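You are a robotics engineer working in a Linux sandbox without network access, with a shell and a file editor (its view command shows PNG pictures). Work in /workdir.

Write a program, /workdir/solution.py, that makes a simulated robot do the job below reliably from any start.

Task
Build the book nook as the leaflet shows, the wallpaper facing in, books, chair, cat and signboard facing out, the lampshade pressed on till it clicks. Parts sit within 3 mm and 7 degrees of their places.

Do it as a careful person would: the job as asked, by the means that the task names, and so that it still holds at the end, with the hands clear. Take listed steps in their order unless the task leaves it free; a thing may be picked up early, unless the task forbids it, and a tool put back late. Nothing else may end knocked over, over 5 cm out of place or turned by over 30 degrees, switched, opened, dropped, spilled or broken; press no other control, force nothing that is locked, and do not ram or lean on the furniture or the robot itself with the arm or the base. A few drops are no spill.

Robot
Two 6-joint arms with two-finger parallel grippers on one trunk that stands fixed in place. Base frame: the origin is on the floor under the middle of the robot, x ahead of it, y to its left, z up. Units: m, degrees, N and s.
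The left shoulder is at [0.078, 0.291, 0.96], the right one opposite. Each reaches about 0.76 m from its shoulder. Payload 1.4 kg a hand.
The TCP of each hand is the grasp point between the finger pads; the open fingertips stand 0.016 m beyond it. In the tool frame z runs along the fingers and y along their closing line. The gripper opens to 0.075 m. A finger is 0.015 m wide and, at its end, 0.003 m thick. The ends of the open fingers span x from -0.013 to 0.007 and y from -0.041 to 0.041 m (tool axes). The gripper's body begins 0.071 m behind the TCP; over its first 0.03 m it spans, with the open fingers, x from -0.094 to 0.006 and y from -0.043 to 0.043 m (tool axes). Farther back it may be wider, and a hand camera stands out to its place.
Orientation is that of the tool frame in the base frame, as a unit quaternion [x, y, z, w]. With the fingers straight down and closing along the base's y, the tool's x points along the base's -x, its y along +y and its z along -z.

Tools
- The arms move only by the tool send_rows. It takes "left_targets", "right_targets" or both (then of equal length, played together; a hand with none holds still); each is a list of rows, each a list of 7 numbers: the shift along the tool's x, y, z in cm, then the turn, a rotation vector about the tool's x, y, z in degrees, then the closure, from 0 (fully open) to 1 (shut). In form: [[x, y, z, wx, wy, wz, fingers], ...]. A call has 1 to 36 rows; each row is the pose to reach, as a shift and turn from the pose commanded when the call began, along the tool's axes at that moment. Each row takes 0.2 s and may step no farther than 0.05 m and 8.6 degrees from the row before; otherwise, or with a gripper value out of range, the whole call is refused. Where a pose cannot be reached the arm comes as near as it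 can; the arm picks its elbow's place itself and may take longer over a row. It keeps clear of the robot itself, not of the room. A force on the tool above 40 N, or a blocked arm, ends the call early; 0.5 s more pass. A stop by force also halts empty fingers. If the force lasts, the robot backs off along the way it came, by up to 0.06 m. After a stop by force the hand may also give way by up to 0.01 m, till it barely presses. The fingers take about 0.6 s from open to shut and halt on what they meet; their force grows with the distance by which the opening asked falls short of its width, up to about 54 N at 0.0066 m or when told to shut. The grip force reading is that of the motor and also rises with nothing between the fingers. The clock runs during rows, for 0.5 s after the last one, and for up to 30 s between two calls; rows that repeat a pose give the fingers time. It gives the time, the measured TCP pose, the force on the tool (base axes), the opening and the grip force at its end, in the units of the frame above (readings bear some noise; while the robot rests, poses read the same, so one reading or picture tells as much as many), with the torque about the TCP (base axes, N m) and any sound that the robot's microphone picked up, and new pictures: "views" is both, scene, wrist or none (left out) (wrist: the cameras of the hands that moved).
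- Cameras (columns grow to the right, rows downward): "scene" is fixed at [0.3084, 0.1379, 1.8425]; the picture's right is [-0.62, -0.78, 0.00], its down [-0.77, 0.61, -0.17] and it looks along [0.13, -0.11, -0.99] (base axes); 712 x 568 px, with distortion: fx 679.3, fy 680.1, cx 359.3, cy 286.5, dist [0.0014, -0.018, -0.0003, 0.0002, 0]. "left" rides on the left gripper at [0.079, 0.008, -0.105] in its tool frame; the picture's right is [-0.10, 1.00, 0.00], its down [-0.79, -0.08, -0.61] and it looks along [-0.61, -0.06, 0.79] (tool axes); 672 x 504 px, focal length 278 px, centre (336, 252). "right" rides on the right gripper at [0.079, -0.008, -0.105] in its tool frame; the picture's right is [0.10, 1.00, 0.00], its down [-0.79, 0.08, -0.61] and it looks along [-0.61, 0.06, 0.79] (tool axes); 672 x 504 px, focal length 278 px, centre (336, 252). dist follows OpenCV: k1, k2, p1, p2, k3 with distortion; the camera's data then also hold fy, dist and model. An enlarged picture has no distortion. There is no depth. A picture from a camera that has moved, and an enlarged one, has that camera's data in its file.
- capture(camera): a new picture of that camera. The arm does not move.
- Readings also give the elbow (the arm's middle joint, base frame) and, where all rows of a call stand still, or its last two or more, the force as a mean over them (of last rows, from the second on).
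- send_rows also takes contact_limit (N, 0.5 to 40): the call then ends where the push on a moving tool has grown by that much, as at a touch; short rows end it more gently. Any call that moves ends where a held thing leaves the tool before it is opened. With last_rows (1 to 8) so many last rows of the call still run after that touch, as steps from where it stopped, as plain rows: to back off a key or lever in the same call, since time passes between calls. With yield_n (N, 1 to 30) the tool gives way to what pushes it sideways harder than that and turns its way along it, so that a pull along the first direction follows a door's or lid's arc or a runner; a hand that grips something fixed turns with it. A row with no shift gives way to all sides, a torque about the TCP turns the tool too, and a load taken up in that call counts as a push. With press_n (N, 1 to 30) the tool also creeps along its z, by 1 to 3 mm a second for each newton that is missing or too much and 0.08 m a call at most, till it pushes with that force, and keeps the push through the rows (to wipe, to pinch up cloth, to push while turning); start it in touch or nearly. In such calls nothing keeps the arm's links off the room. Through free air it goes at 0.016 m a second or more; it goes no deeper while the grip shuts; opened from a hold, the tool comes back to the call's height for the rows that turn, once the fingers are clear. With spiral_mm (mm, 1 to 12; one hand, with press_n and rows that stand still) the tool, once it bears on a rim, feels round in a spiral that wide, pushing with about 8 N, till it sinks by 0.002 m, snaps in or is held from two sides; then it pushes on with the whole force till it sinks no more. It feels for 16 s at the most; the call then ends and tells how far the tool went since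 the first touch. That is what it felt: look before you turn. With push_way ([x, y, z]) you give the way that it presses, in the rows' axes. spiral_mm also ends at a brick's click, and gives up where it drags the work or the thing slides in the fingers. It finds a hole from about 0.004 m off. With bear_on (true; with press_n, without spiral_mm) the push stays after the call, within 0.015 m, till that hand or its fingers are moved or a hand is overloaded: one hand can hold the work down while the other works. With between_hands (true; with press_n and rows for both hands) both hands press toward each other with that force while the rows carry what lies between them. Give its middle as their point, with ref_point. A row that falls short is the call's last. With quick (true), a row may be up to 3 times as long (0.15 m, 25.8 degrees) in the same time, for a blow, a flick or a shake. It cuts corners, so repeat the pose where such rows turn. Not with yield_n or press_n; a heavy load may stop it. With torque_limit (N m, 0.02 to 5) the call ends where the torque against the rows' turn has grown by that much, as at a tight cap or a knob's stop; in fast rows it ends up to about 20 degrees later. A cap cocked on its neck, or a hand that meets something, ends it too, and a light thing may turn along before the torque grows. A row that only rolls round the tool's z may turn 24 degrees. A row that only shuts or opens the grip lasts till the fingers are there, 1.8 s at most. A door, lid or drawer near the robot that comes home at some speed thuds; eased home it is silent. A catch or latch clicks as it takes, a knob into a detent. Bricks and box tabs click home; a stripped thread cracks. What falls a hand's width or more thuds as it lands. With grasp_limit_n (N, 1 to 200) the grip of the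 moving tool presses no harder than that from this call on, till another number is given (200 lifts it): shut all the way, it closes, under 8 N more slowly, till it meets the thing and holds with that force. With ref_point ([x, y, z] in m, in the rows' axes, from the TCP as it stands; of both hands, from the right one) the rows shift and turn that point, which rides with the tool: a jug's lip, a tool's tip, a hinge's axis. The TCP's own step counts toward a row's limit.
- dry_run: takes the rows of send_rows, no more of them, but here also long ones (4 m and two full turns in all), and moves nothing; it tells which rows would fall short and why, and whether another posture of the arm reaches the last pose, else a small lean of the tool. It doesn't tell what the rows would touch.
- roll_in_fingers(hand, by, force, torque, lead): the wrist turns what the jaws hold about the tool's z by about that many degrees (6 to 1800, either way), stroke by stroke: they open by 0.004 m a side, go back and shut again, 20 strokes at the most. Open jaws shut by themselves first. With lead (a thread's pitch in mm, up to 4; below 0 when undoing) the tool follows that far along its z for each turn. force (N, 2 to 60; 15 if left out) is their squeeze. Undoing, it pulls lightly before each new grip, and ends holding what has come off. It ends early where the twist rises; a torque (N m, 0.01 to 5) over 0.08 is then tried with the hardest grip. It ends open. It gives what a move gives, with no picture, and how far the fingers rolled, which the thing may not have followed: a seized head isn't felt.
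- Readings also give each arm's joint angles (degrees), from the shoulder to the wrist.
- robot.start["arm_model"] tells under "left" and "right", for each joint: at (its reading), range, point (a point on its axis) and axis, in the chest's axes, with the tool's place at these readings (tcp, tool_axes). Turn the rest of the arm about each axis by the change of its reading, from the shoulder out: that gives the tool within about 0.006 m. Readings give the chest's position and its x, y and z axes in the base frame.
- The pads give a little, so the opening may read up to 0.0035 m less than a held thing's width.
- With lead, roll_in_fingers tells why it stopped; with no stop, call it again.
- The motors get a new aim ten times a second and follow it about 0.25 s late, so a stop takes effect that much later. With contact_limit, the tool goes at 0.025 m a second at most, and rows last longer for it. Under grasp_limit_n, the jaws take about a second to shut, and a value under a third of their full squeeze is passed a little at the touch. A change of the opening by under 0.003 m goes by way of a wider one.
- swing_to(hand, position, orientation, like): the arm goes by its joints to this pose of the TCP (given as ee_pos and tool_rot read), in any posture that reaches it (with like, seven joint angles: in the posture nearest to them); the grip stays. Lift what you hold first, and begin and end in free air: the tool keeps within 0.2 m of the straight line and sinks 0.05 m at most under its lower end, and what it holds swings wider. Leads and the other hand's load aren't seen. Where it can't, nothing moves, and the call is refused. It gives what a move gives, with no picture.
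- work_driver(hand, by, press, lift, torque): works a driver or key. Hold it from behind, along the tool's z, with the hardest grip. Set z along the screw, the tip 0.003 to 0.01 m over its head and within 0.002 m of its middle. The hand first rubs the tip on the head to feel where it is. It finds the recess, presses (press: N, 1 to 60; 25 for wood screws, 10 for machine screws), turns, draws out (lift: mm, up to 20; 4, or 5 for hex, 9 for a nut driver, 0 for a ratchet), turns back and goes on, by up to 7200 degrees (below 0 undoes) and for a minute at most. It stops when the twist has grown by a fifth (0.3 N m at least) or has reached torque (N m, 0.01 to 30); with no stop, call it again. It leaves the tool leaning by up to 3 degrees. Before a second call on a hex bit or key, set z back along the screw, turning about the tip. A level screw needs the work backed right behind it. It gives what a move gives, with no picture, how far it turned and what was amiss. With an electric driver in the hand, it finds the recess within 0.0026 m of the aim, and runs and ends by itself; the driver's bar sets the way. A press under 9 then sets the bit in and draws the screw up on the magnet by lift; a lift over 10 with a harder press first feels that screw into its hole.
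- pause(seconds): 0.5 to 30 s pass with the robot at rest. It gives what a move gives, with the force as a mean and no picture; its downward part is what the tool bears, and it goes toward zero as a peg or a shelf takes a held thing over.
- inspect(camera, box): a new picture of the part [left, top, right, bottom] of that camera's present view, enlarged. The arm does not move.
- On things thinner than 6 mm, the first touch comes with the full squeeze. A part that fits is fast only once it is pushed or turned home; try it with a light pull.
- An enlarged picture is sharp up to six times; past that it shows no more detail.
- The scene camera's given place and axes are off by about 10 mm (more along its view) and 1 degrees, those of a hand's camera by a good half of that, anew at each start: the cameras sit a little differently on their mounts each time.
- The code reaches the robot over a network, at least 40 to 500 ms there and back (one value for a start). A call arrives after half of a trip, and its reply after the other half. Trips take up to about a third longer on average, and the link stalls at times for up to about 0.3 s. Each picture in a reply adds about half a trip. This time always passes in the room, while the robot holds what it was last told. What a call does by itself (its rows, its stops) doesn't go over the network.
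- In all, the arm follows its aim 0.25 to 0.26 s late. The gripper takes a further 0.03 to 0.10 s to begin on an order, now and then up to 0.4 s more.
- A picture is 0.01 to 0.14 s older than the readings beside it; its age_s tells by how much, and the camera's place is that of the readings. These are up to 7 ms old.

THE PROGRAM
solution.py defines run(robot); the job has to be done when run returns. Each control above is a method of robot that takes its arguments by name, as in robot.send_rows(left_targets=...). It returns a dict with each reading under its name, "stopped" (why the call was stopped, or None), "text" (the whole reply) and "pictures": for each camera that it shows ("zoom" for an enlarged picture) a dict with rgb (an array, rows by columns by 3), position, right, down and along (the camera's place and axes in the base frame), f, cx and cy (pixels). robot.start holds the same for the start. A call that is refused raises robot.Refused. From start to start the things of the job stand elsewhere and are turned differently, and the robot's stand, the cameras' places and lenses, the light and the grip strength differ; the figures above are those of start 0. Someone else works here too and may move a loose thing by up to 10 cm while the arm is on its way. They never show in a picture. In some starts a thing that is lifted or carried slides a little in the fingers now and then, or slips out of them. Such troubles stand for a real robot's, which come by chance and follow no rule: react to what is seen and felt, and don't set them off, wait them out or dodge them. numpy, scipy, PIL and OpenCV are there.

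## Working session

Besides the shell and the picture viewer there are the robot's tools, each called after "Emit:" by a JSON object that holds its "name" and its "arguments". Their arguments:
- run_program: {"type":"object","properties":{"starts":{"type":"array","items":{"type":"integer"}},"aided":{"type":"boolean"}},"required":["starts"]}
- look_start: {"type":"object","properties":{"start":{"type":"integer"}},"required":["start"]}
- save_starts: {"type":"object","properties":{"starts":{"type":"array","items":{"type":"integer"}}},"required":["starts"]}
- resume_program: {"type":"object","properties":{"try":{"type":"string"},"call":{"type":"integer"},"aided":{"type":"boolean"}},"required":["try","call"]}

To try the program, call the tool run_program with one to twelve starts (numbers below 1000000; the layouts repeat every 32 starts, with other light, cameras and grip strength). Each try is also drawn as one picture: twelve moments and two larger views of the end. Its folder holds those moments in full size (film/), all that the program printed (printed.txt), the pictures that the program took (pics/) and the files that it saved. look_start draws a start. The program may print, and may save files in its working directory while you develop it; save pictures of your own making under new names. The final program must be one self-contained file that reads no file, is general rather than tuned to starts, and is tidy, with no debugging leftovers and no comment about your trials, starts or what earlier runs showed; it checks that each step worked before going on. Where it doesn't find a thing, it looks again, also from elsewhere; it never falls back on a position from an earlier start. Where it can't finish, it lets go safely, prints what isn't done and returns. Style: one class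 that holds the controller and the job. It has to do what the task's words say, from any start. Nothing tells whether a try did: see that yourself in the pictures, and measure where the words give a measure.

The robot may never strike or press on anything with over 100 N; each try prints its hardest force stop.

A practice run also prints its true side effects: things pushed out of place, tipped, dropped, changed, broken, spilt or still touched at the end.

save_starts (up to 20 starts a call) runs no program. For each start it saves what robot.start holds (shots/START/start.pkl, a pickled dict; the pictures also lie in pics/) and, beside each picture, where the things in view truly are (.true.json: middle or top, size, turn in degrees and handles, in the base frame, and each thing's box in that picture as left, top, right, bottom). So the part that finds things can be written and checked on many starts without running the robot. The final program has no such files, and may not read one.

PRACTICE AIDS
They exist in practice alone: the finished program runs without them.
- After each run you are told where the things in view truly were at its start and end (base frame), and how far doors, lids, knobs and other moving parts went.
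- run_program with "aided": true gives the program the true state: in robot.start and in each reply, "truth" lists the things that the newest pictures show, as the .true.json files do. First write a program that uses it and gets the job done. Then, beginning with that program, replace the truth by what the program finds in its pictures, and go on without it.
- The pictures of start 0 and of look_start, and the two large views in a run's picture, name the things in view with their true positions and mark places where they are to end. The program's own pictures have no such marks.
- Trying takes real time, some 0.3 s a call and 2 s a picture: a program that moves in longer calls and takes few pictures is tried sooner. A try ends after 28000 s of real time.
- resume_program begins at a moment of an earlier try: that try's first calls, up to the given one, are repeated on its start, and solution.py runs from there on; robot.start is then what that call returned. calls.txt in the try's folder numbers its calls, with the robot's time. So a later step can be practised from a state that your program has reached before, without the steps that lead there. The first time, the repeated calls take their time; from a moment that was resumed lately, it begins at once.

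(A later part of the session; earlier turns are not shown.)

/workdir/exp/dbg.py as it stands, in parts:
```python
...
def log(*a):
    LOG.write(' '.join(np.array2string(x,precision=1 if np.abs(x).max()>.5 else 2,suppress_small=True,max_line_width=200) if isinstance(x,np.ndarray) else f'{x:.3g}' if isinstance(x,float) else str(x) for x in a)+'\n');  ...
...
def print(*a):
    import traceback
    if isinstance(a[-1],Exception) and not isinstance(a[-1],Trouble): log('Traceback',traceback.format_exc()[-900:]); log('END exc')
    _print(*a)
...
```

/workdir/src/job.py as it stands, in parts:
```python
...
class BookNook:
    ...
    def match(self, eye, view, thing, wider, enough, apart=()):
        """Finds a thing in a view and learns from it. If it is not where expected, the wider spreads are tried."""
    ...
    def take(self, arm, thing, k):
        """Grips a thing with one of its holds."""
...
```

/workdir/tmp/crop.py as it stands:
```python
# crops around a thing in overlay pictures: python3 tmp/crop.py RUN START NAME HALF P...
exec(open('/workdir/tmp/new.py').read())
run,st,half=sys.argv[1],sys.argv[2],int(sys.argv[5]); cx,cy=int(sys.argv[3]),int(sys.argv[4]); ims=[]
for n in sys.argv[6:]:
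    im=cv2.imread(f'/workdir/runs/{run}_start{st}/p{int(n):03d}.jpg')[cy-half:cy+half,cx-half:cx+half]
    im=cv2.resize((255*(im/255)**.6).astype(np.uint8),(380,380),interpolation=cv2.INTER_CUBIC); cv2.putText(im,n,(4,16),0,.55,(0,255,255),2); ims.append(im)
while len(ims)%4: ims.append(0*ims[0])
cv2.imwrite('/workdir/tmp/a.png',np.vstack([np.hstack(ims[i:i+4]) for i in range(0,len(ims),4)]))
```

View /workdir/tmp/a.png

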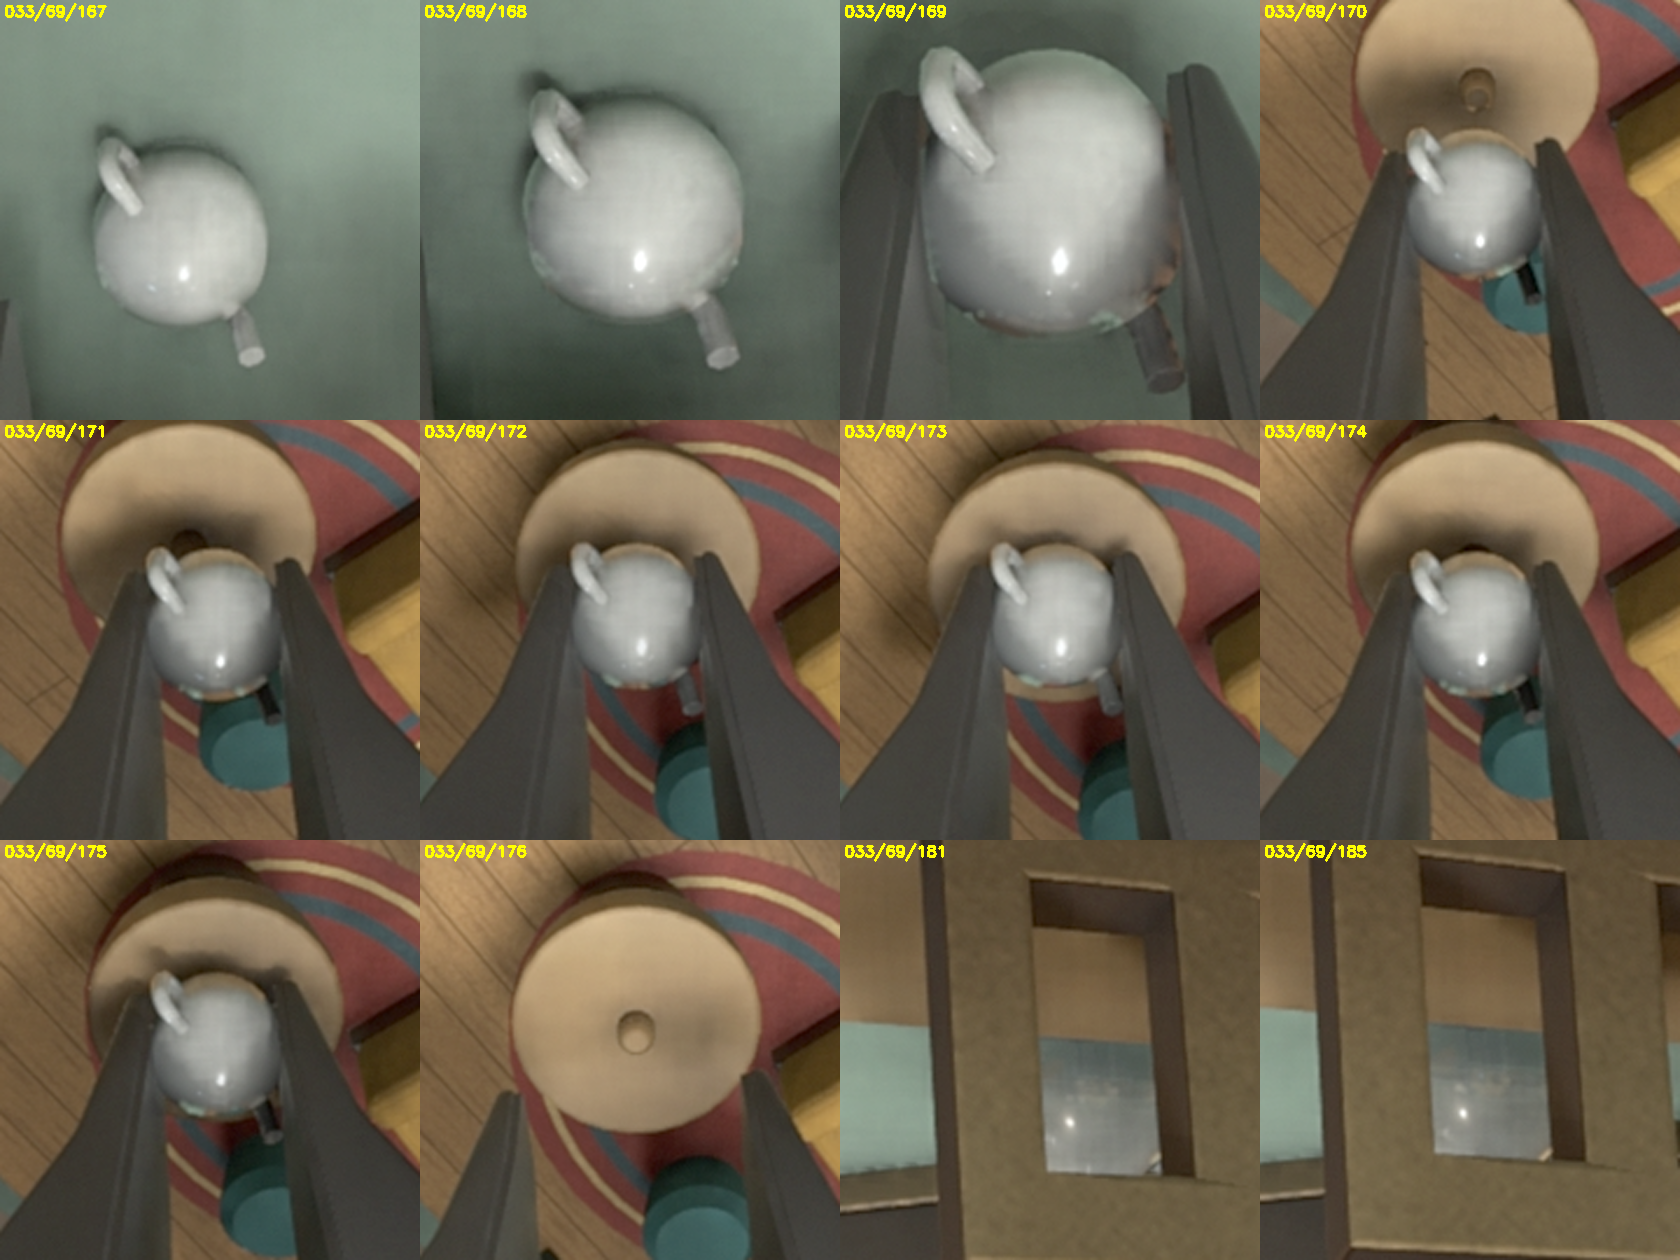

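```bash
cd /workdir && grep -n "p16[5-9] \|p17[0-6] " runs/033_start69/log.txt | cut -c1-170; python3 tmp/crop.py 033 69 336 252 90 165 166 167 168 169 170 173 175
```

```text
628:      fit p166 l teapot 0.54 n125 d [ 4.7 -0.8 -0.5  0.   0.1 -2.8] sd [ 2.6  3.3  1.7  0.3  0.3 12.1] 0.0s
629:      fit p166 l teapot 0.42 n129 d [ 3.8 -2.4 -1.3 -0.   0.1 -3.3] sd [ 2.6  3.3  1.7  0.2  0.3 12.1] 0.0s
630:      fit p166 l teapot 0.37 n130 d [-0.1 -6.1  2.5 -0.2 -0.5 10.4] sd [ 2.9  2.9  1.7  0.3  0.3 12.1] 0.0s
631:      fit p166 l teapot 0.37 n137 d [-0.9 -4.6 -0.3  0.  -0.1  3.9] sd [ 3.3  2.6  1.7  0.3  0.3 12.1] 0.0s
632:      fit p166 l teapot 0.41 n126 d [-2.1 -3.8 -1.6  0.2  0.  13.7] sd [ 3.3  2.6  1.7  0.3  0.2 12.1] 0.0s
633:      fit p166 l teapot 0.26 n127 d [-5.5 -0.2 -0.8  0.1 -0.  14.3] sd [ 2.9  2.9  1.7  0.3  0.3 12.1] 0.0s
634:      fit p166 l teapot 0.41 n130 d [-5.   1.7  0.7 -0.1  0.2 17.6] sd [ 2.6  3.3  1.7  0.3  0.3 12.1] 0.0s
635:      fit p166 l teapot 0.37 n127 d [-3.8  1.7 -2.1  0.1 -0.3  3.3] sd [ 2.6  3.3  1.7  0.2  0.3 12.1] 0.0s
636:      fit p166 l teapot 0.41 n108 d [-1.9  4.1 -1.  -0.  -0.  17. ] sd [ 2.9  2.9  1.7  0.3  0.3 12.1] 0.0s
637:      fit p166 l teapot 0.41 n114 d [ 0.1  4.4 -1.3 -0.1 -0.1 13.2] sd [ 3.3  2.6  1.7  0.3  0.3 12.1] 0.0s
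638:      fit p166 l teapot 0.39 n118 d [ 3.8  3.4  0.6  0.1  0.1 21. ] sd [ 3.3  2.6  1.7  0.3  0.2 12.1] 0.0s
639:      fit p166 l teapot 0.31 n129 d [ 8.4 -2.6  3.8  0.5 -0.3 26. ] sd [ 2.9  2.9  1.7  0.3  0.3 12.1] 0.0s
641:      fit p166 l teapot 0.65 n122 d [-0.8  2.2 -2.8 -0.5  0.2  2.6] sd [ 2.6  3.2  1.7  0.3  0.3 12.1] 0.0s
643:      fit p167 l teapot 0.87 n109 d [ 1.5 -5.6 -2.3 -0.3  0.2 -0.2] sd [2.3 2.6 1.6 0.3 0.3 0.6] 0.0s
644:      fit p168 l teapot 0.76 n129 d [-0.23 -0.35  0.43  0.02 -0.01  0.2 ] sd [0.8 0.8 1.  0.2 0.2 0.4] 0.0s
645:      fit p169 l teapot 0.68 n127 d [-0.2 -0.2 -0.4 -0.2 -0.8  1.3] sd [0.9 1.2 0.8 1.  1.1 1. ] 0.0s
646:      fit p169 l teapot 0.67 n129 d [ 0.  -0.3 -0.9  0.1 -0.4  1.3] sd [1.5 1.5 2.7 3.6 5.4 3.7] 0.0s
648:      fit p170 l floor 0.79 n379 d [-1.1  1.   0.6 -0.1 -0.3 -0.2] sd [1.9 1.9 1.4 0.3 0.3 0.3] 0.1s
649:      fit p170 l floor 0.77 n345 d [-1.1  0.9  0.6 -0.1 -0.4 -0.2] sd [4.4 4.4 1.4 0.3 0.3 2. ] 0.1s
650:      fit p170 l floor 0.78 n354 d [-1.1  1.   0.6 -0.1 -0.4 -0.2] sd [20.1 20.1  1.4  0.3  0.3  6. ] 0.2s
651:      fit p170 l table disc 0.65 n105 d [ 0.18  0.05 -0.32  0.03  0.03  0.07] sd [0.2 0.3 0.3 0.2 0.2 0.6] 0.0s
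652:      fit p170 l table disc 0.63 n105 d [ 0.18  0.17 -0.5   0.3   0.02  0.06] sd [0.5 0.6 0.4 2.5 0.3 0.8] 0.0s
653:      fit p170 l teapot 0.66 n67 d [-0.2  0.1  0.5 -0.3  0.1  0.3] sd [0.4 0.3 0.7 0.5 0.5 0.4] 0.0s
654:      fit p170 l teapot 0.68 n66 d [ 1.  -0.5  0.5 -3.6 -5.4  1.3] sd [1.3 0.9 2.7 3.6 5.3 3.6] 0.0s
655:    look p170 teapot before [-0.4 -1.1 22.4  0.6 -0.3  0.1] after [ 1.  -2.2 22.2  0.4  0.1  0.4] 
656:      fit p171 l floor 0.73 n338 d [-0.21  0.08  0.12 -0.04 -0.01 -0.01] sd [0.7 0.6 0.5 0.1 0.1 0.1] 0.1s
657:      fit p171 l floor 0.72 n351 d [-0.23  0.11  0.18 -0.    0.   -0.02] sd [4.1 4.  0.5 0.1 0.1 2. ] 0.1s
658:      fit p171 l floor 0.72 n352 d [-0.23  0.14  0.24  0.03 -0.   -0.03] sd [20.  20.   0.5  0.1  0.1  6. ] 0.2s
659:      fit p171 l table disc 0.61 n90 d [ 0.14  0.11 -0.14  0.02  0.01  0.05] sd [0.2 0.2 0.2 0.2 0.1 0.6] 0.0s
660:      fit p171 l table disc 0.59 n91 d [ 0.14  0.2  -0.26  0.21  0.05  0.11] sd [0.5 0.5 0.3 2.5 0.2 0.8] 0.0s
661:      fit p171 l teapot 0.40 n68 d [-0.01  0.01 -0.1   0.06  0.03 -0.01] sd [0.4 0.3 0.7 0.5 0.5 0.3] 0.0s
662:      fit p171 l teapot 0.62 n62 d [ 1.9 -1.  -0.7 -3.5 -7.8  1.8] sd [1.2 0.9 2.7 3.6 5.3 3.6] 0.0s
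663:    look p171 teapot before [ 2.2  1.4 12.1  1.7 -1.2  0.1] after [ 4.   0.7 12.1 -1.7 -9.   1.7] 
664:      fit p172 l floor 0.78 n353 d [-0.15  0.37  0.24 -0.11 -0.16  0.02] sd [1.3 1.  0.8 0.2 0.2 0.2] 0.1s
665:      fit p172 l floor 0.77 n352 d [-0.15  0.35  0.22 -0.1  -0.16  0.02] sd [4.2 4.1 0.8 0.2 0.2 2. ] 0.1s
666:      fit p172 l floor 0.77 n354 d [-0.13  0.35  0.16 -0.12 -0.13  0.  ] sd [20.  20.   0.8  0.2  0.2  6. ] 0.2s
667:      fit p172 l table disc 0.73 n66 d [ 0.16  0.09 -0.15  0.02  0.01 -0.02] sd [0.2 0.2 0.3 0.2 0.1 0.5] 0.0s
668:      fit p172 l table disc 0.66 n61 d [ 0.2  0.2 -0.3  0.6 -0.   0. ] sd [0.5 0.5 0.3 2.5 0.2 0.7] 0.0s
669:      fit p172 l teapot 0.51 n65 d [ 0.4 -0.3 -1.4  0.6 -0.3 -0.3] sd [0.5 0.4 1.4 0.9 0.9 0.6] 0.0s
670:      fit p172 l teapot 0.51 n55 d [ 2.1 -1.5 -4.1 -1.5 -4.6  1.1] sd [1.3 1.  3.  3.8 5.2 3.7] 0.0s
671:    look p172 teapot before [-0.  -0.2 10.2  1.6 -0.9  0.2] after [ 0.2 -0.5 10.1  1.7 -0.8  0.1] UNSEEN
672:      fit p173 l floor 0.78 n332 d [ 0.5 -0.7  0.5 -0.1  0.1 -0.1] sd [0.9 0.8 0.6 0.1 0.1 0.3] 0.1s
673:      fit p173 l floor 0.79 n328 d [ 0.5 -0.7  0.5 -0.1  0.1 -0.1] sd [4.1 4.1 0.6 0.1 0.1 2. ] 0.1s
674:      fit p173 l floor 0.79 n332 d [ 0.5 -0.7  0.5 -0.1  0.1 -0.1] sd [20.  20.   0.6  0.1  0.1  6. ] 0.2s
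675:      fit p173 l table disc 0.75 n77 d [ 0.08  0.18 -0.18 -0.01  0.02  0.05] sd [0.2 0.2 0.2 0.2 0.1 0.5] 0.0s
676:      fit p173 l table disc 0.74 n77 d [ 0.09  0.23 -0.31 -0.04  0.04  0.12] sd [0.5 0.5 0.3 2.5 0.2 0.7] 0.0s
677:      fit p173 l teapot 0.59 n66 d [ 0.2 -0.5 -2.2  0.6  0.5 -0.5] sd [0.5 0.4 1.4 1.  0.9 0.6] 0.0s
678:      fit p173 l teapot 0.69 n65 d [-1.3  0.6 -0.1  3.7  6.9 -2.2] sd [1.3 1.  3.  3.8 5.2 3.7] 0.0s
679:    look p173 teapot before [ 1.7 -1.4  1.8 -0.1 -0.3 -0.1] after [-0.2 -0.1  1.4  3.7  6.5 -2.1] 
680:      fit p174 l floor 0.74 n355 d [-0.6  0.9  0.3  0.1 -0.   0.1] sd [1.1 0.9 0.7 0.2 0.2 0.2] 0.1s
681:      fit p174 l floor 0.73 n355 d [-0.6  0.9  0.2  0.  -0.   0. ] sd [4.2 4.1 0.7 0.2 0.2 2. ] 0.1s
682:      fit p174 l floor 0.73 n354 d [-0.6  0.9  0.3  0.1 -0.   0. ] sd [20.  20.   0.7  0.2  0.2  6. ] 0.2s
683:      fit p174 l table disc 0.63 n81 d [ 0.02  0.1  -0.15  0.   -0.    0.06] sd [0.2 0.2 0.2 0.2 0.1 0.5] 0.0s
684:      fit p174 l table disc 0.62 n80 d [ 0.02  0.16 -0.24  0.09 -0.01  0.16] sd [0.5 0.5 0.3 2.5 0.2 0.7] 0.0s
685:      fit p174 l teapot 0.49 n65 d [-1.3  1.2  3.1 -0.4  0.3  0.5] sd [0.8 0.6 1.5 1.  0.9 0.6] 0.0s
686:      fit p174 l teapot 0.52 n61 d [ 1.3 -0.1  0.5 -1.9 -7.4  2.9] sd [1.4 1.  3.  3.7 5.3 3.7] 0.0s
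687:    look p174 teapot before [ 0.7 -0.4  8.4  1.3 -0.9 -0.1] after [ 1.3 -1.2  8.2  1.3 -0.9 -0.2] UNSEEN
688:      fit p175 l floor 0.68 n337 d [ 0.5 -0.9  0.1 -0.1 -0.2  0. ] sd [0.8 0.8 0.6 0.1 0.1 0.3] 0.1s
689:      fit p175 l floor 0.67 n337 d [ 0.5 -0.8  0.2 -0.1 -0.2  0.1] sd [4.1 4.1 0.6 0.1 0.1 2. ] 0.1s
690:      fit p175 l floor 0.67 n339 d [ 0.5 -0.9 -0.  -0.1 -0.2  0. ] sd [20.  20.   0.6  0.1  0.1  6. ] 0.2s
691:      fit p175 l table disc 0.45 n83 d [-0.38  0.04 -0.13  0.   -0.05  0.06] sd [0.2 0.2 0.2 0.1 0.1 0.5] 0.0s
692:      fit p175 l table disc 0.45 n83 d [-0.41  0.07 -0.15  0.05 -0.11  0.12] sd [0.5 0.5 0.3 2.5 0.2 0.7] 0.0s
693:      fit p175 l teapot 0.44 n67 d [-0.6  0.6  1.4  0.3 -0.8  0.1] sd [0.8 0.6 1.5 1.  1.  0.6] 0.0s
694:      fit p175 l teapot 0.46 n63 d [ 0.9 -0.3 -1.3 -0.2 -2.6  1.8] sd [1.4 1.  3.  3.7 5.3 3.7] 0.0s
695:    look p175 teapot before [ 0.7 -0.4  0.5  0.1 -0.  -0. ] after [ 0.3  0.5  0.6  0.2  0.1 -0.1] UNSEEN
697:      fit p176 l floor 0.72 n449 d [-0.38  0.1  -0.05 -0.05  0.1  -0.11] sd [0.7 0.6 0.5 0.1 0.1 0.2] 0.1s
698:      fit p176 l floor 0.74 n453 d [-0.34  0.08 -0.08 -0.06  0.08 -0.13] sd [4.1 4.  0.5 0.1 0.1 2. ] 0.1s
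699:      fit p176 l teapot 0.01 n73 d [-0.6  0.  -0.1 -0.  -0.1  0.1] sd [0.5 0.5 0.3 0.5 0.5 0.9] 0.0s
700:      fit p176 l teapot 0.15 n76 d [ -0.1 -10.1   0.3   1.5  -0.9   5.1] sd [3.  3.  3.  5.  5.  5.1] 0.0s[ WARN:0@0.225] global loadsave.cpp:275 findDecoder imread_('/workdir/runs/033_start69/p165.jpg'): can't open/read file: check file path/integrity
Traceback (most recent call last):
  File "/workdir/tmp/crop.py", line 5, in <module>
    im=cv2.imread(f'/workdir/runs/{run}_start{st}/p{int(n):03d}.jpg')[cy-half:cy+half,cx-half:cx+half]
       ~~~~~~~~~~~~~~~~~~~~~~~~~~~~~~~~~~~~~~~~~~~~~~~~~~~~~~~~~~~~~~^^^^^^^^^^^^^^^^^^^^^^^^^^^^^^^^^
TypeError: 'NoneType' object is not subscriptable
```

View /workdir/tmp/a.png

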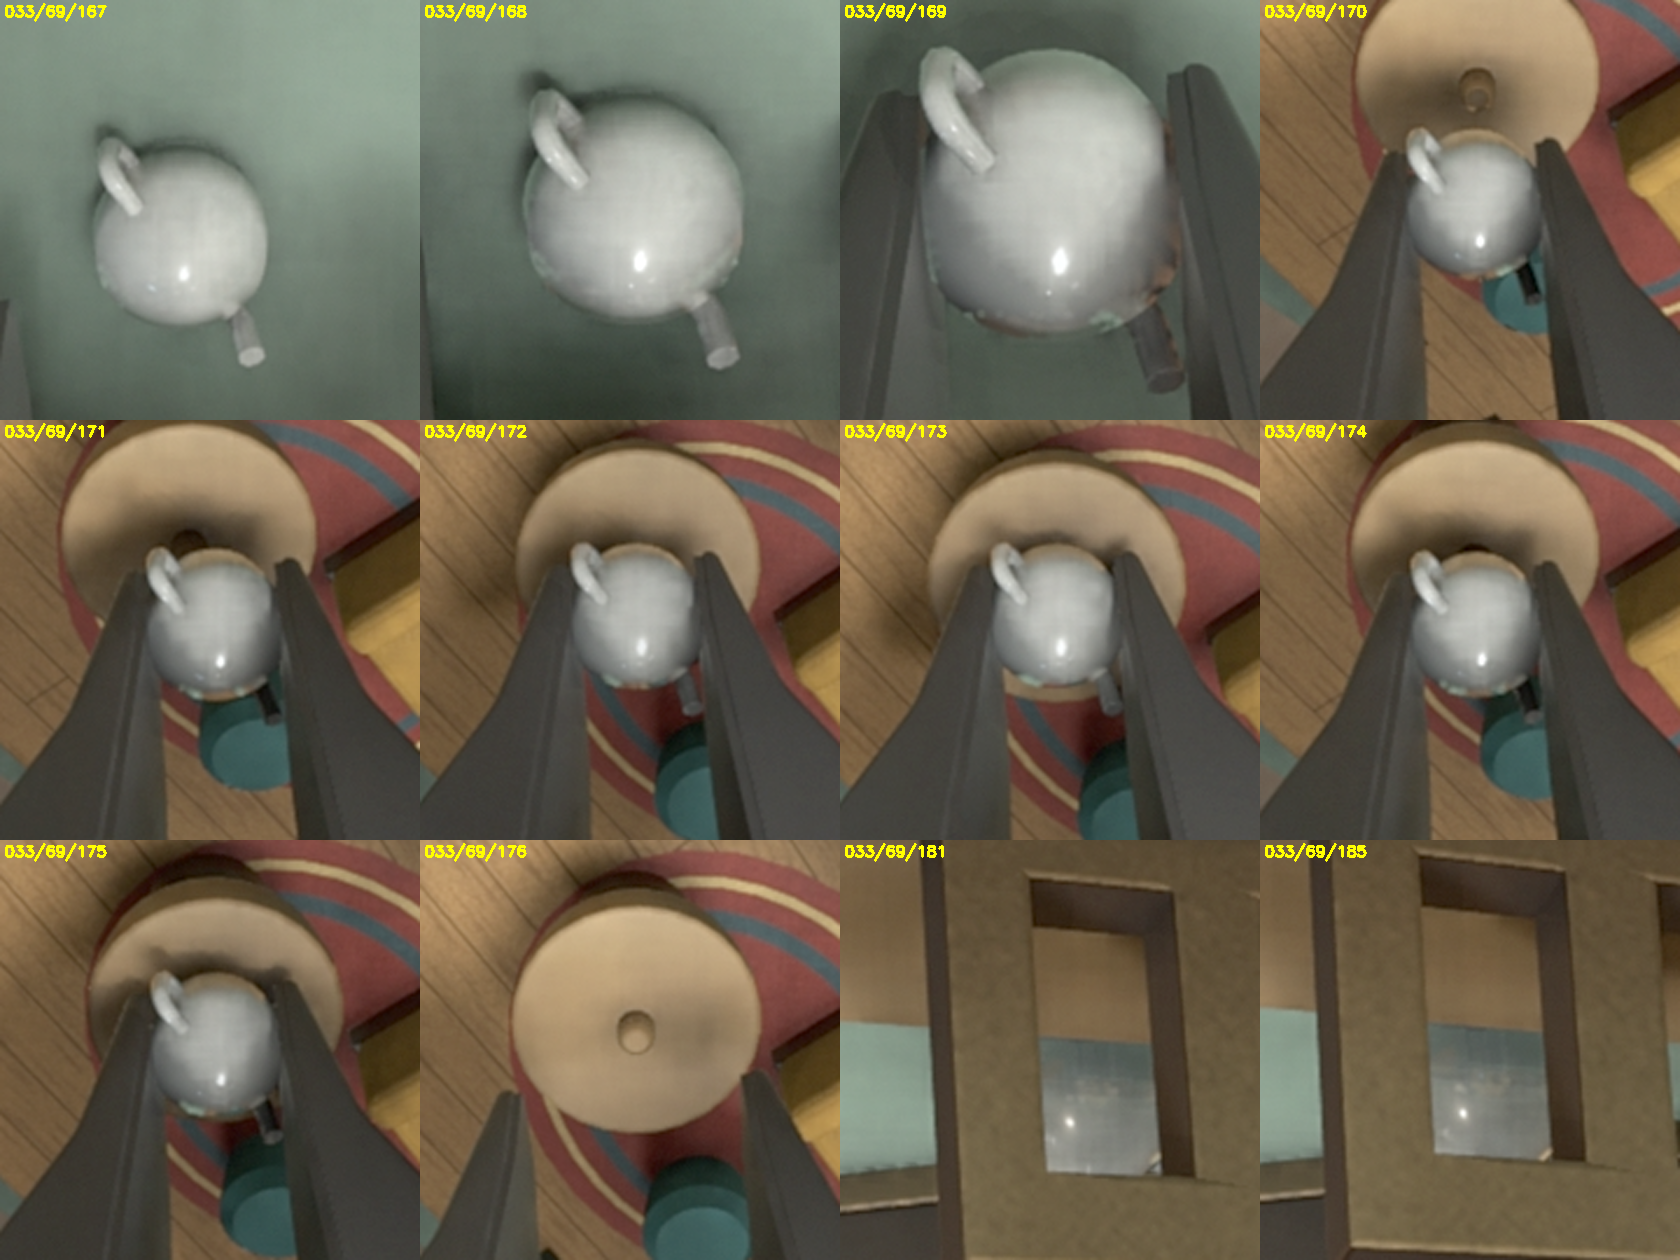

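```bash
cd /workdir && cat > tmp/q30.py <<'E'
import re,sys,glob
import numpy as np
for d in sorted(sum([glob.glob(f'runs/{r}_start*') for r in sys.argv[1:]],[])):
    cur=None
    for l in open(d+'/log.txt'):
        m=re.match(r'\s*> take (\w+) (.*) lean (\S+) head (\S+)',l)
        if m: take=m.groups()
        m=re.match(r'\s*> mount (.*) gap (\S+) in hand \[(.*?)\]',l)
        if m:
            if cur: print(cur)
            cur=None
            if m[1] in ('pot plant','lamp stand','lampshade','footstool','table leg','table disc','teapot'):
                cur=f'{d[5:]:12s} {m[1]:11s} {take[0][0]} L{take[2]:>5s} H{take[3]:>3s} '
        m=re.match(r'\s*look p(\d+) (.*) before \[(.*?)\] after \[(.*?)\] ?(\w*)',l)
        if m and cur:
            a=[float(x) for x in m[4].split()]
            if a[2]<6: cur+=f' ({a[0]:.1f},{a[1]:.1f} h{a[2]:.1f}{"u" if m[5] else ""})'
        if 'APPROVE' in l and cur: cur+=' OK' if 'True' in l else ' FAIL'
    if cur: print(cur)
E
python3 tmp/q30.py 028 029 030 031 032 033 | sort -k2,3 -s | cut -c1-220
```

```text
033_start67  footstool   l L  7.5 H210  (-0.0,0.3 h-0.1u) OK
031_start65  footstool   r L 22.5 H 15  (0.3,0.5 h-0.5) OK
031_start69  footstool   r L  7.5 H  0  (-2.0,0.9 h4.2u) (0.2,-0.1 h-0.1u) OK
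031_start74  footstool   r L  7.5 H345  (2.3,0.1 h4.3u) (1.9,-0.5 h4.3u) (0.3,-0.1 h-0.0u) OK
032_start66  footstool   r L    0 H 15  (1.8,-1.4 h4.0u) (0.9,-1.9 h4.0u) (-0.1,-0.3 h-0.5u) OK
032_start69  footstool   r L  7.5 H  0  (-0.1,0.4 h0.0) OK
032_start74  footstool   r L  7.5 H345  (0.1,-1.0 h-0.6u) OK
033_start66  footstool   r L 22.5 H 15  (0.4,0.5 h-0.4u) OK
033_start69  footstool   r L  7.5 H  0  (0.3,0.1 h0.2) OK
031_start65  lamp stand  r L   15 H 15  (0.2,0.3 h-0.1) OK
031_start66  lamp stand  r L   15 H 30  (0.3,-0.3 h-0.3) OK
031_start69  lamp stand  r L 37.5 H  0  (-0.5,0.4 h-0.0) OK
031_start74  lamp stand  r L   15 H 15  (0.1,0.2 h0.0) OK
032_start66  lamp stand  r L   15 H 30  (0.3,0.1 h-0.1u) OK
032_start69  lamp stand  r L 37.5 H  0  (0.2,-0.0 h0.0) OK
032_start74  lamp stand  r L   15 H 15  (-0.2,0.0 h-0.1) OK
033_start66  lamp stand  r L   15 H 30  (0.3,-0.1 h-0.5) OK
033_start67  lamp stand  l L   15 H285  (-0.1,0.0 h-0.6) OK
033_start69  lamp stand  r L 37.5 H  0  (0.5,-0.3 h0.5) OK
031_start65  lampshade   r L   30 H 15  (-0.2,3.2 h3.5) OK
031_start66  lampshade   r L   15 H 15  (-0.4,0.8 h-1.0) OK
031_start69  lampshade   r L   15 H 30  (-0.9,1.2 h-1.8) OK
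031_start74  lampshade   r L 22.5 H 15  (-2.2,2.0 h-1.0) OK
032_start66  lampshade   r L   15 H 15  (-0.2,0.4 h-1.1) OK
032_start69  lampshade   r L  7.5 H 30  (-0.1,-0.6 h2.6) OK
032_start74  lampshade   r L   30 H 15  (-2.5,2.3 h-1.0) OK
033_start66  lampshade   r L   15 H 15  (0.6,-3.1 h3.0) (0.2,-0.8 h2.5) (0.6,-0.9 h2.3) (1.5,-2.7 h2.3) (-1.4,-0.3 h2.3) (0.1,-0.9 h-0.3) OK
033_start67  lampshade   r L   15 H  0  (0.6,-0.6 h2.6) OK
033_start69  lampshade   r L   15 H 30  (-0.6,1.1 h3.4) OK
031_start65  pot plant   r L 22.5 H  0  (0.3,0.1 h0.4u) OK
031_start66  pot plant   r L   30 H 75  (0.8,-0.5 h0.9u) OK
031_start69  pot plant   r L   47 H 15  (1.0,-3.0 h4.8) (-1.7,4.1 h5.0) (-1.2,3.6 h4.8) (-0.6,0.2 h0.2) OK
031_start74  pot plant   l L 37.5 H  0  (-0.6,-0.1 h0.6u) OK
032_start66  pot plant   r L   30 H 75  (0.7,-0.7 h0.6u) OK
032_start69  pot plant   r L   47 H 15  (-2.3,2.0 h4.8u) (0.1,0.1 h0.2) OK
032_start74  pot plant   l L 37.5 H  0  (0.1,0.9 h0.3u) OK
033_start66  pot plant   r L   30 H 75  (-0.0,-0.5 h0.4u) OK
033_start67  pot plant   r L 22.5 H 30  (0.0,0.4 h0.8u) OK
033_start69  pot plant   r L   47 H 15  (-2.0,-0.2 h3.8u) (0.3,0.3 h-0.8u) OK
031_start65  table disc  r L -7.5 H345  (-1.7,1.5 h4.1) (-1.7,2.0 h4.1) (-0.6,1.2 h0.2) OK
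031_start69  table disc  r L -7.5 H  0  (-1.3,1.7 h4.4) (-1.4,0.9 h4.5) (-1.2,0.9 h4.6) (-0.6,2.8 h4.2) (-2.2,-0.2 h4.4) (-1.9,1.8 h4.2) (0.2,3.8 h4.3) (-3.6,-1.9 h4.4)
031_start69  table disc  r L -7.5 H  0  (-0.6,0.8 h5.2) (-0.7,-0.5 h-0.1) OK
031_start74  table disc  r L -7.5 H  0  (0.0,-0.5 h-0.4) OK
032_start66  table disc  r L   47 H 15  (0.5,-0.3 h0.5) OK
032_start69  table disc  r L -7.5 H  0  (-1.6,1.3 h4.4) (-1.7,1.3 h4.3) (-1.4,1.9 h4.3) (-2.4,3.2 h4.0) (-2.7,-1.2 h4.2) (-1.7,1.6 h3.9) (-0.2,3.8 h4.0) (-2.0,-2.9 h3.9)
032_start69  table disc  r L -7.5 H345  (-3.1,1.1 h3.9) (-1.0,-0.3 h-0.3) OK
032_start74  table disc  r L -7.5 H  0  (-1.1,1.1 h4.4) (-0.6,-0.5 h-0.4) OK
033_start66  table disc  r L   43 H 15  (1.2,0.4 h5.8) (-1.1,1.0 h5.8) (0.3,0.8 h5.7) (-1.2,-0.2 h5.7) (-0.5,1.8 h5.6) (-0.9,-0.3 h5.6) (-0.7,-3.5 h1.1) OK
033_start67  table disc  r L -7.5 H 45  (0.5,-0.8 h-0.3u) OK
033_start69  table disc  r L -7.5 H  0  (-0.7,-0.6 h0.1) OK
031_start65  table leg   r L -7.5 H345  (-0.0,-0.8 h-0.7) OK
031_start69  table leg   r L -7.5 H 15  (0.2,-0.7 h-0.9) OK
031_start74  table leg   r L -7.5 H  0  (0.1,-0.1 h0.1) OK
032_start66  table leg   r L   43 H 60  (0.3,0.0 h0.1u) OK
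032_start69  table leg   r L -7.5 H 15  (0.7,-1.0 h-0.9) OK
032_start74  table leg   r L -7.5 H  0  (0.2,-0.7 h-0.4) OK
033_start66  table leg   r L   43 H 60  (0.0,-0.4 h-1.5u) (-1.9,2.6 h3.0u) (-0.6,0.4 h0.2u) OK
033_start67  table leg   r L -7.5 H135  (0.9,-0.9 h4.8u) (-0.3,-0.1 h0.4) OK
033_start69  table leg   r L -7.5 H 15  (0.1,-1.0 h-0.4u) OK
032_start66  teapot      l L    0 H330  (-2.4,-1.7 h1.2) FAIL
033_start67  teapot      l L   47 H180  (0.2,0.0 h0.3u) OK
033_start69  teapot      l L    0 H330  (-0.2,-0.1 h1.4) (0.3,0.5 h0.6u) FAIL
031_start65  teapot      r L   30 H135  (-0.7,1.0 h3.0u) (-1.4,0.9 h2.9u) (0.1,1.5 h3.1u) (0.2,0.4 h3.0u) (-1.4,1.5 h-0.6u) OK
031_start69  teapot      r L   30 H135  (-1.0,1.1 h-0.8u) OK
031_start74  teapot      r L   30 H 45  (2.2,-1.3 h3.8u) (2.8,-0.3 h3.9u) (2.4,-0.5 h3.9u) (1.9,-2.9 h4.0u) (3.0,0.3 h4.2u) (2.7,0.3 h3.9u) (0.2,-3.2 h4.2u) (2.3,2.4 h5.3u)
031_start74  teapot      r L   30 H 45  (1.5,-0.2 h4.1u) (2.7,-0.5 h5.2u) (1.5,-2.2 h4.8u) (2.9,1.5 h5.1u) (1.7,-0.7 h4.1u) (-1.2,-2.4 h4.1u) (2.9,2.2 h4.0u)
031_start74  teapot      r L   30 H 45  (2.7,-1.6 h3.1u) (3.1,-1.3 h3.5u) (3.6,-1.7 h5.9u) (4.1,-1.6 h5.7u) (3.8,-0.6 h3.0u) (3.4,-2.0 h4.4u) (3.4,-1.0 h3.1u) (4.3,0.5 h3.1u) (1.2,-0.6 h3.0u) (0.8,-2.9 h3.0u) (6.9,0.7 h2
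031_start74  teapot      r L   30 H135 
032_start69  teapot      r L   30 H135  (-1.2,0.8 h-0.3) OK
032_start74  teapot      r L    0 H225  (-1.0,0.8 h3.5) (-1.2,0.1 h-1.1u) OK
033_start66  teapot      r L 37.5 H150  (-0.2,-0.7 h0.1u) OK
033_start69  teapot      r L   30 H135  (-0.8,-0.6 h3.7u) (-0.4,0.1 h3.9u) (-1.0,0.5 h3.7u) (-0.7,0.2 h3.9u) (-1.1,1.3 h3.9u) (-1.0,0.4 h3.7u) (0.7,-1.4 h3.6u) (-3.5,3.6 h4.0u)
```

```bash
cd /workdir && grep -n "teapot" runs/033_start69/log.txt | sed -n 1,60p | grep -v "p1[0-3][0-9] .*sd.*12\.\|p0" | cut -c1-150; cat src/belief.py | sed -n 60,133p
```

```text
51:      fit p15 s teapot 0.84 n59 d [ 0.7 -0.2 -0.4 -0.  -0.   4. ] sd [ 2.6  2.6  0.7  0.1  0.1 12.1] 0.0s
52:      fit p15 s teapot 0.84 n59 d [  0.5  -0.5  -0.4  -0.    0.  -25.8] sd [ 2.5  2.7  0.7  0.1  0.1 12.1] 0.0s
53:      fit p15 s teapot 0.55 n63 d [-0.2 -1.2 -0.   0.   0.  -5.8] sd [ 2.5  2.7  0.7  0.1  0.1 12.1] 0.0s
54:      fit p15 s teapot 0.53 n64 d [-0.6 -0.8 -0.1  0.   0.  22.2] sd [ 2.6  2.6  0.7  0.1  0.1 12.1] 0.0s
55:      fit p15 s teapot 0.52 n61 d [-0.9 -0.5 -0.1  0.   0.  -7.9] sd [ 2.7  2.5  0.7  0.1  0.1 12.1] 0.0s
56:      fit p15 s teapot 0.70 n60 d [-1.3  0.   0.   0.  -0.  37.1] sd [ 2.7  2.5  0.7  0.1  0.1 12.1] 0.0s
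57:      fit p15 s teapot 0.66 n59 d [-1.   0.5 -0.1  0.  -0.   8.1] sd [ 2.6  2.6  0.7  0.1  0.1 12.1] 0.0s
58:      fit p15 s teapot 0.69 n59 d [ -0.6   0.9  -0.1   0.   -0.  -22. ] sd [ 2.5  2.7  0.7  0.1  0.1 12.1] 0.0s
59:      fit p15 s teapot 0.54 n62 d [ 0.1  1.  -0.1 -0.  -0.  10.2] sd [ 2.5  2.7  0.7  0.1  0.1 12.1] 0.0s
60:      fit p15 s teapot 0.52 n58 d [ 0.6  0.9 -0.1 -0.  -0.  -4.3] sd [ 2.6  2.6  0.7  0.1  0.1 12.1] 0.0s
61:      fit p15 s teapot 0.52 n56 d [ 0.7  0.3 -0.2 -0.  -0.  11.6] sd [ 2.7  2.5  0.7  0.1  0.1 12.1] 0.0s
62:      fit p15 s teapot 0.84 n59 d [ 0.7  0.2 -0.4 -0.  -0.  34. ] sd [ 2.7  2.5  0.7  0.1  0.1 12.1] 0.0s
63:    recognise teapot 1.44 [ 590.7 -267.3  740.  -162.3]
64:      fit p15 s teapot 0.84 n60 d [-0.06  0.1  -0.39 -0.02 -0.   -0.16] sd [ 2.6  2.7  0.7  0.1  0.1 12.1] 0.0s
118:> examine teapot t136 c62 cpu15
119:      fit p39 r teapot 0.77 n122 d [-1.7  3.7 -3.9 -0.1 -0.5  0.4] sd [ 2.9  3.7  2.2  0.2  0.4 12.1] 0.0s
120:      fit p39 r teapot 0.65 n124 d [  0.4   4.2  -4.2  -0.3  -0.5 -26.3] sd [ 2.5  4.   2.2  0.3  0.3 12.1] 0.0s
121:      fit p39 r teapot 0.41 n129 d [ 2.4  3.4 -4.  -0.5 -0.1 -1.3] sd [ 3.   3.6  2.2  0.4  0.3 12.1] 0.0s
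122:      fit p39 r teapot 0.48 n123 d [ 3.5  1.6 -3.8 -0.5  0.  -2.7] sd [ 3.7  2.9  2.2  0.4  0.2 12.1] 0.0s
123:      fit p39 r teapot 0.48 n126 d [ 4.2 -0.4 -4.  -0.4  0.4 -3.6] sd [ 4.   2.5  2.2  0.3  0.3 12.1] 0.0s
124:      fit p39 r teapot 0.50 n122 d [ 3.1 -2.3 -3.7 -0.2  0.6  3. ] sd [ 3.6  3.   2.2  0.3  0.4 12.1] 0.0s
125:      fit p39 r teapot 0.53 n124 d [ 1.3 -3.1 -3.2  0.2  0.2  9.6] sd [ 2.9  3.7  2.2  0.2  0.4 12.1] 0.0s
126:      fit p39 r teapot 0.55 n127 d [ -0.4  -3.8  -3.6   0.3   0.3 -13.2] sd [ 2.5  4.   2.2  0.3  0.3 12.1] 0.0s
127:      fit p39 r teapot 0.41 n110 d [-2.3 -3.2 -3.8  0.5  0.2  6.5] sd [ 3.   3.6  2.2  0.4  0.3 12.1] 0.0s
128:      fit p39 r teapot 0.54 n104 d [-3.5 -1.6 -3.7  0.5 -0.   3.4] sd [ 3.7  2.9  2.2  0.4  0.2 12.1] 0.0s
129:      fit p39 r teapot 0.51 n113 d [-3.9  0.4 -3.8  0.4 -0.3 -3.2] sd [ 4.   2.5  2.2  0.3  0.3 12.1] 0.0s
130:      fit p39 r teapot 0.55 n108 d [-3.4  2.5 -4.1  0.3 -0.7 10.4] sd [ 3.6  3.   2.2  0.3  0.4 12.1] 0.0s
131:    recognise teapot 1.34 [ 591.  -270.   740.  -161.2]
132:      fit p39 r teapot 0.77 n122 d [-1.6  3.2 -3.9 -0.1 -0.6  0. ] sd [ 2.9  3.7  2.2  0.2  0.4 12.1] 0.0s
454:> take right teapot lean 30 head 135 skew 0 [ 593.2 -272.5  739.9 -161.5] t681 c340 cpu46
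455:      fit p140 r teapot 0.71 n102 d [ 1.7 -1.2 -2.7 -0.1 -0.5 -0.2] sd [2.2 2.8 1.8 0.2 0.3 0.6] 0.0s
456:      fit p140 r teapot 0.72 n102 d [ 1.7 -1.3 -2.6 -0.1 -0.4 -0.4] sd [5.4 5.7 1.8 0.2 0.3 4. ] 0.0s
457:      fit p141 r teapot 0.57 n125 d [ 0.3 -0.8  0.5  0.  -0.  -0.2] sd [0.8 0.9 0.9 0.2 0.2 0.4] 0.0s
458:      fit p142 r teapot 0.84 n97 d [ 0.5 -0.4  0.3 -0.  -0.8 -0.3] sd [1.1 1.3 1.  1.  1.  1. ] 0.0s
459:> mount teapot gap 14.9 in hand [  -3.8   -0.   -19.8  -35.9   14.2 -131.3] t700 c349 cpu46
465:      fit p143 r teapot 0.68 n48 d [-0.18  0.06 -0.09 -0.18 -0.12  0.06] sd [0.7 0.6 0.5 0.6 0.5 0.5] 0.0s
466:      fit p143 r teapot 0.73 n46 d [ 0.3 -0.5  0.1 -2.6 -0.8 -0.3] sd [1.3 1.2 2.7 4.5 4.5 3.6] 0.0s
467:    look p143 teapot before [-0.1  0.9 23.3  2.9  2.   0. ] after [ 1.1  0.1 21.   2.7  1.5  0.2] 
473:      fit p144 r teapot 0.60 n51 d [ 0.01  0.06 -0.04  0.09 -0.11  0.06] sd [0.7 0.6 0.4 0.6 0.4 0.4] 0.0s
474:      fit p144 r teapot 0.62 n50 d [-0.   0.2 -0.1  0.7 -0.2  0.6] sd [1.2 1.2 2.7 4.5 4.5 3.6] 0.0s
475:    look p144 teapot before [-1.2  0.4  9.8  0.9  1.5 -0. ] after [-0.7  0.8  9.9  1.   1.3 -0.1] 
481:      fit p145 r teapot 0.55 n48 d [ 0.05  0.    0.01 -0.06 -0.08 -0.04] sd [0.7 0.6 0.4 0.6 0.4 0.4] 0.0s
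482:      fit p145 r teapot 0.56 n49 d [ 0.2 -0.1  0.  -0.5 -0.4 -0.4] sd [1.2 1.2 2.7 4.5 4.5 3.6] 0.0s
483:    look p145 teapot before [-0.5 -0.2  3.9  0.2  0.3  0.1] after [-0.8 -0.6  3.7  0.2  0.3 -0. ] UNSEEN
489:      fit p146 r teapot 0.67 n48 d [-0.03  0.08 -0.05 -0.03 -0.18  0.02] sd [0.7 0.6 0.4 0.6 0.5 0.4] 0.0s
490:      fit p146 r teapot 0.69 n48 d [ 0.2 -0.   0.  -0.1 -0.6  0.4] sd [1.2 1.2 2.7 4.5 4.5 3.6] 0.0s
491:    look p146 teapot before [-0.7 -0.  10.2  0.7  1.4  0.1] after [-0.5 -0.1 10.4  0.7  1.2  0.1] 
497:      fit p147 r teapot 0.53 n48 d [-0.02  0.04 -0.04 -0.09 -0.04 -0.07] sd [0.7 0.5 0.4 0.6 0.5 0.4] 0.0s
498:      fit p147 r teapot 0.54 n50 d [ 0.1 -0.  -0.  -0.6 -0.1 -0.6] sd [1.2 1.2 2.7 4.5 4.5 3.6] 0.0s
499:    look p147 teapot before [-1.5  1.1  4.1  0.2  0.3  0. ] after [-0.4  0.1  3.9  0.2  0.2  0. ] UNSEEN
502:      fit p148 l teapot 0.51 n22 d [ 1.4 -1.2  1.2 -0.6 -0.6 -0.1] sd [1.4 1.3 1.7 1.5 1.5 0.5] 0.0s
503:      fit p148 l teapot 0.58 n26 d [  2.3  -2.    1.6  -9.4 -10.1  -0.6] sd [4.8 4.7 6.2 8.6 8.7 1.1] 0.0s
504:    WATCH p148 teapot before [-1.2  0.5 20.4  0.2  0.3  0. ] after [-1.1  0.4 20.4  0.2  0.3  0. ]
510:      fit p149 r teapot 0.69 n47 d [-0.32  0.29 -0.16 -0.08 -0.03  0.01] sd [1.3 1.2 1.6 1.6 1.5 0.5] 0.0s
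511:      fit p149 r teapot 0.73 n44 d [-0.4  0.3 -0.3 -1.2 -0.4 -0.9] sd [1.7 1.6 3.1 4.7 4.7 3.6] 0.0s
512:    look p149 teapot before [-1.  -0.2 11.6  0.8  1.5  0. ] after [-1.3  0.2 11.6  0.7  1.5 -0. ] 
518:      fit p150 r teapot 0.51 n46 d [-0.1   0.06 -0.08  0.04  0.29 -0.13] sd [1.1 0.9 0.7 0.9 0.8 0.5] 0.0s
519:      fit p150 r teapot 0.50 n48 d [-0.1  0.  -0.1 -0.5  0.2 -0.9] sd [1.5 1.4 2.7 4.6 4.5 3.6] 0.0s
520:    look p150 teapot before [-1.3  0.8  4.1  0.3  0.4  0.1] after [-1.   0.5  3.7  0.3  0.4  0.1] UNSEEN
526:      fit p151 r teapot 0.66 n47 d [-0.09  0.05 -0.07 -0.05 -0.03 -0.09] sd [1.1 0.9 0.7 0.9 0.8 0.5] 0.0s
        block, cross, own = self.blocks[key], slope @ self.covariance, self.variance(slope)
        self.mean[block] = 0
        self.covariance[block], self.covariance[:, block] = cross, cross.T
        self.covariance[block, block] = own

    def learn(self, slope, information, pull):
        """Takes in a measurement, given as its information matrix and that matrix times its value."""
        cross = self.covariance @ slope.T
        gain = cross @ np.linalg.inv(np.eye(len(slope)) + information @ slope @ cross)
        self.mean += gain @ pull
        self.covariance -= gain @ information @ cross.T
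        self.covariance = (self.covariance + self.covariance.T) / 2


class Thing:
    """A thing of the kit where it is believed to be: on the table, on another thing or in a hand."""

    def __init__(self, kind, belief):
        self.kind, self.name, self.shape, self.belief = kind, kind.name, kind.shape, belief
        self.parent, self.local, self.seated = None, None, False
        self.mishaps = np.zeros((2, len(kind.holds)))
        belief.reset(self.name, np.ones(6))

    @property
    def known(self):
        return self.local is not None and getattr(self.parent, "known", True)

    @property
    def keys(self):
        return [self.name] + (self.parent.keys if self.parent else [])

    @property
    def relative(self):
        return self.local @ from_vector(self.belief[self.name])

    @property
    def pose(self):
        return self.parent.pose @ self.relative if self.parent else self.relative

    @property
    def body(self):
        return Body(self.shape, self.pose, self.name)

    @property
    def leaning(self):
        """How far a wall's top stands behind its foot."""
        return -WALL * MM * self.relative[2, 1]

    def put(self, parent, local, deviations):
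        """Starts afresh from a pose in the parent's frame."""
        self.parent, self.local = parent, local
        self.belief.reset(self.name, deviations)

    def hand_over(self, parent):
        """Changes the parent, and keeps the pose and all that is known of it."""
        local, slope = self.belief.linear(lambda: inv(parent.pose) @ self.pose if parent else self.pose,
                                          self.keys + (parent.keys if parent else []))
        self.parent, self.local = parent, local
        self.belief.replace(self.name, slope)

    def loosen(self, deviations):
        self.belief.fade(self.name, np.ones(6), deviations)

    def in_grip(self, *deviations):
        """How millimetres along and degrees about the tool's axes, at the finger pads, move the held thing."""
        pad = inv(self.relative) @ shift(*PAD)
        axes = np.block([[pad[:3, :3], np.cross(pad[:3, 3], pad[:3, :3].T).T], [np.zeros((3, 3)), pad[:3, :3]]])
        return axes * deviations * np.repeat((MM, RAD), 3)

    def settle(self):
        """Takes the thing to stand on the table, under the place where it is."""
        at = self.pose
        self.put(None, upright(*at[:2, 3], TABLE_Z - self.shape.low[2], yaw_of(at)),
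                 spread(2, 0.3, 0.05, 2 if self.kind.symmetry else 0.05))
```

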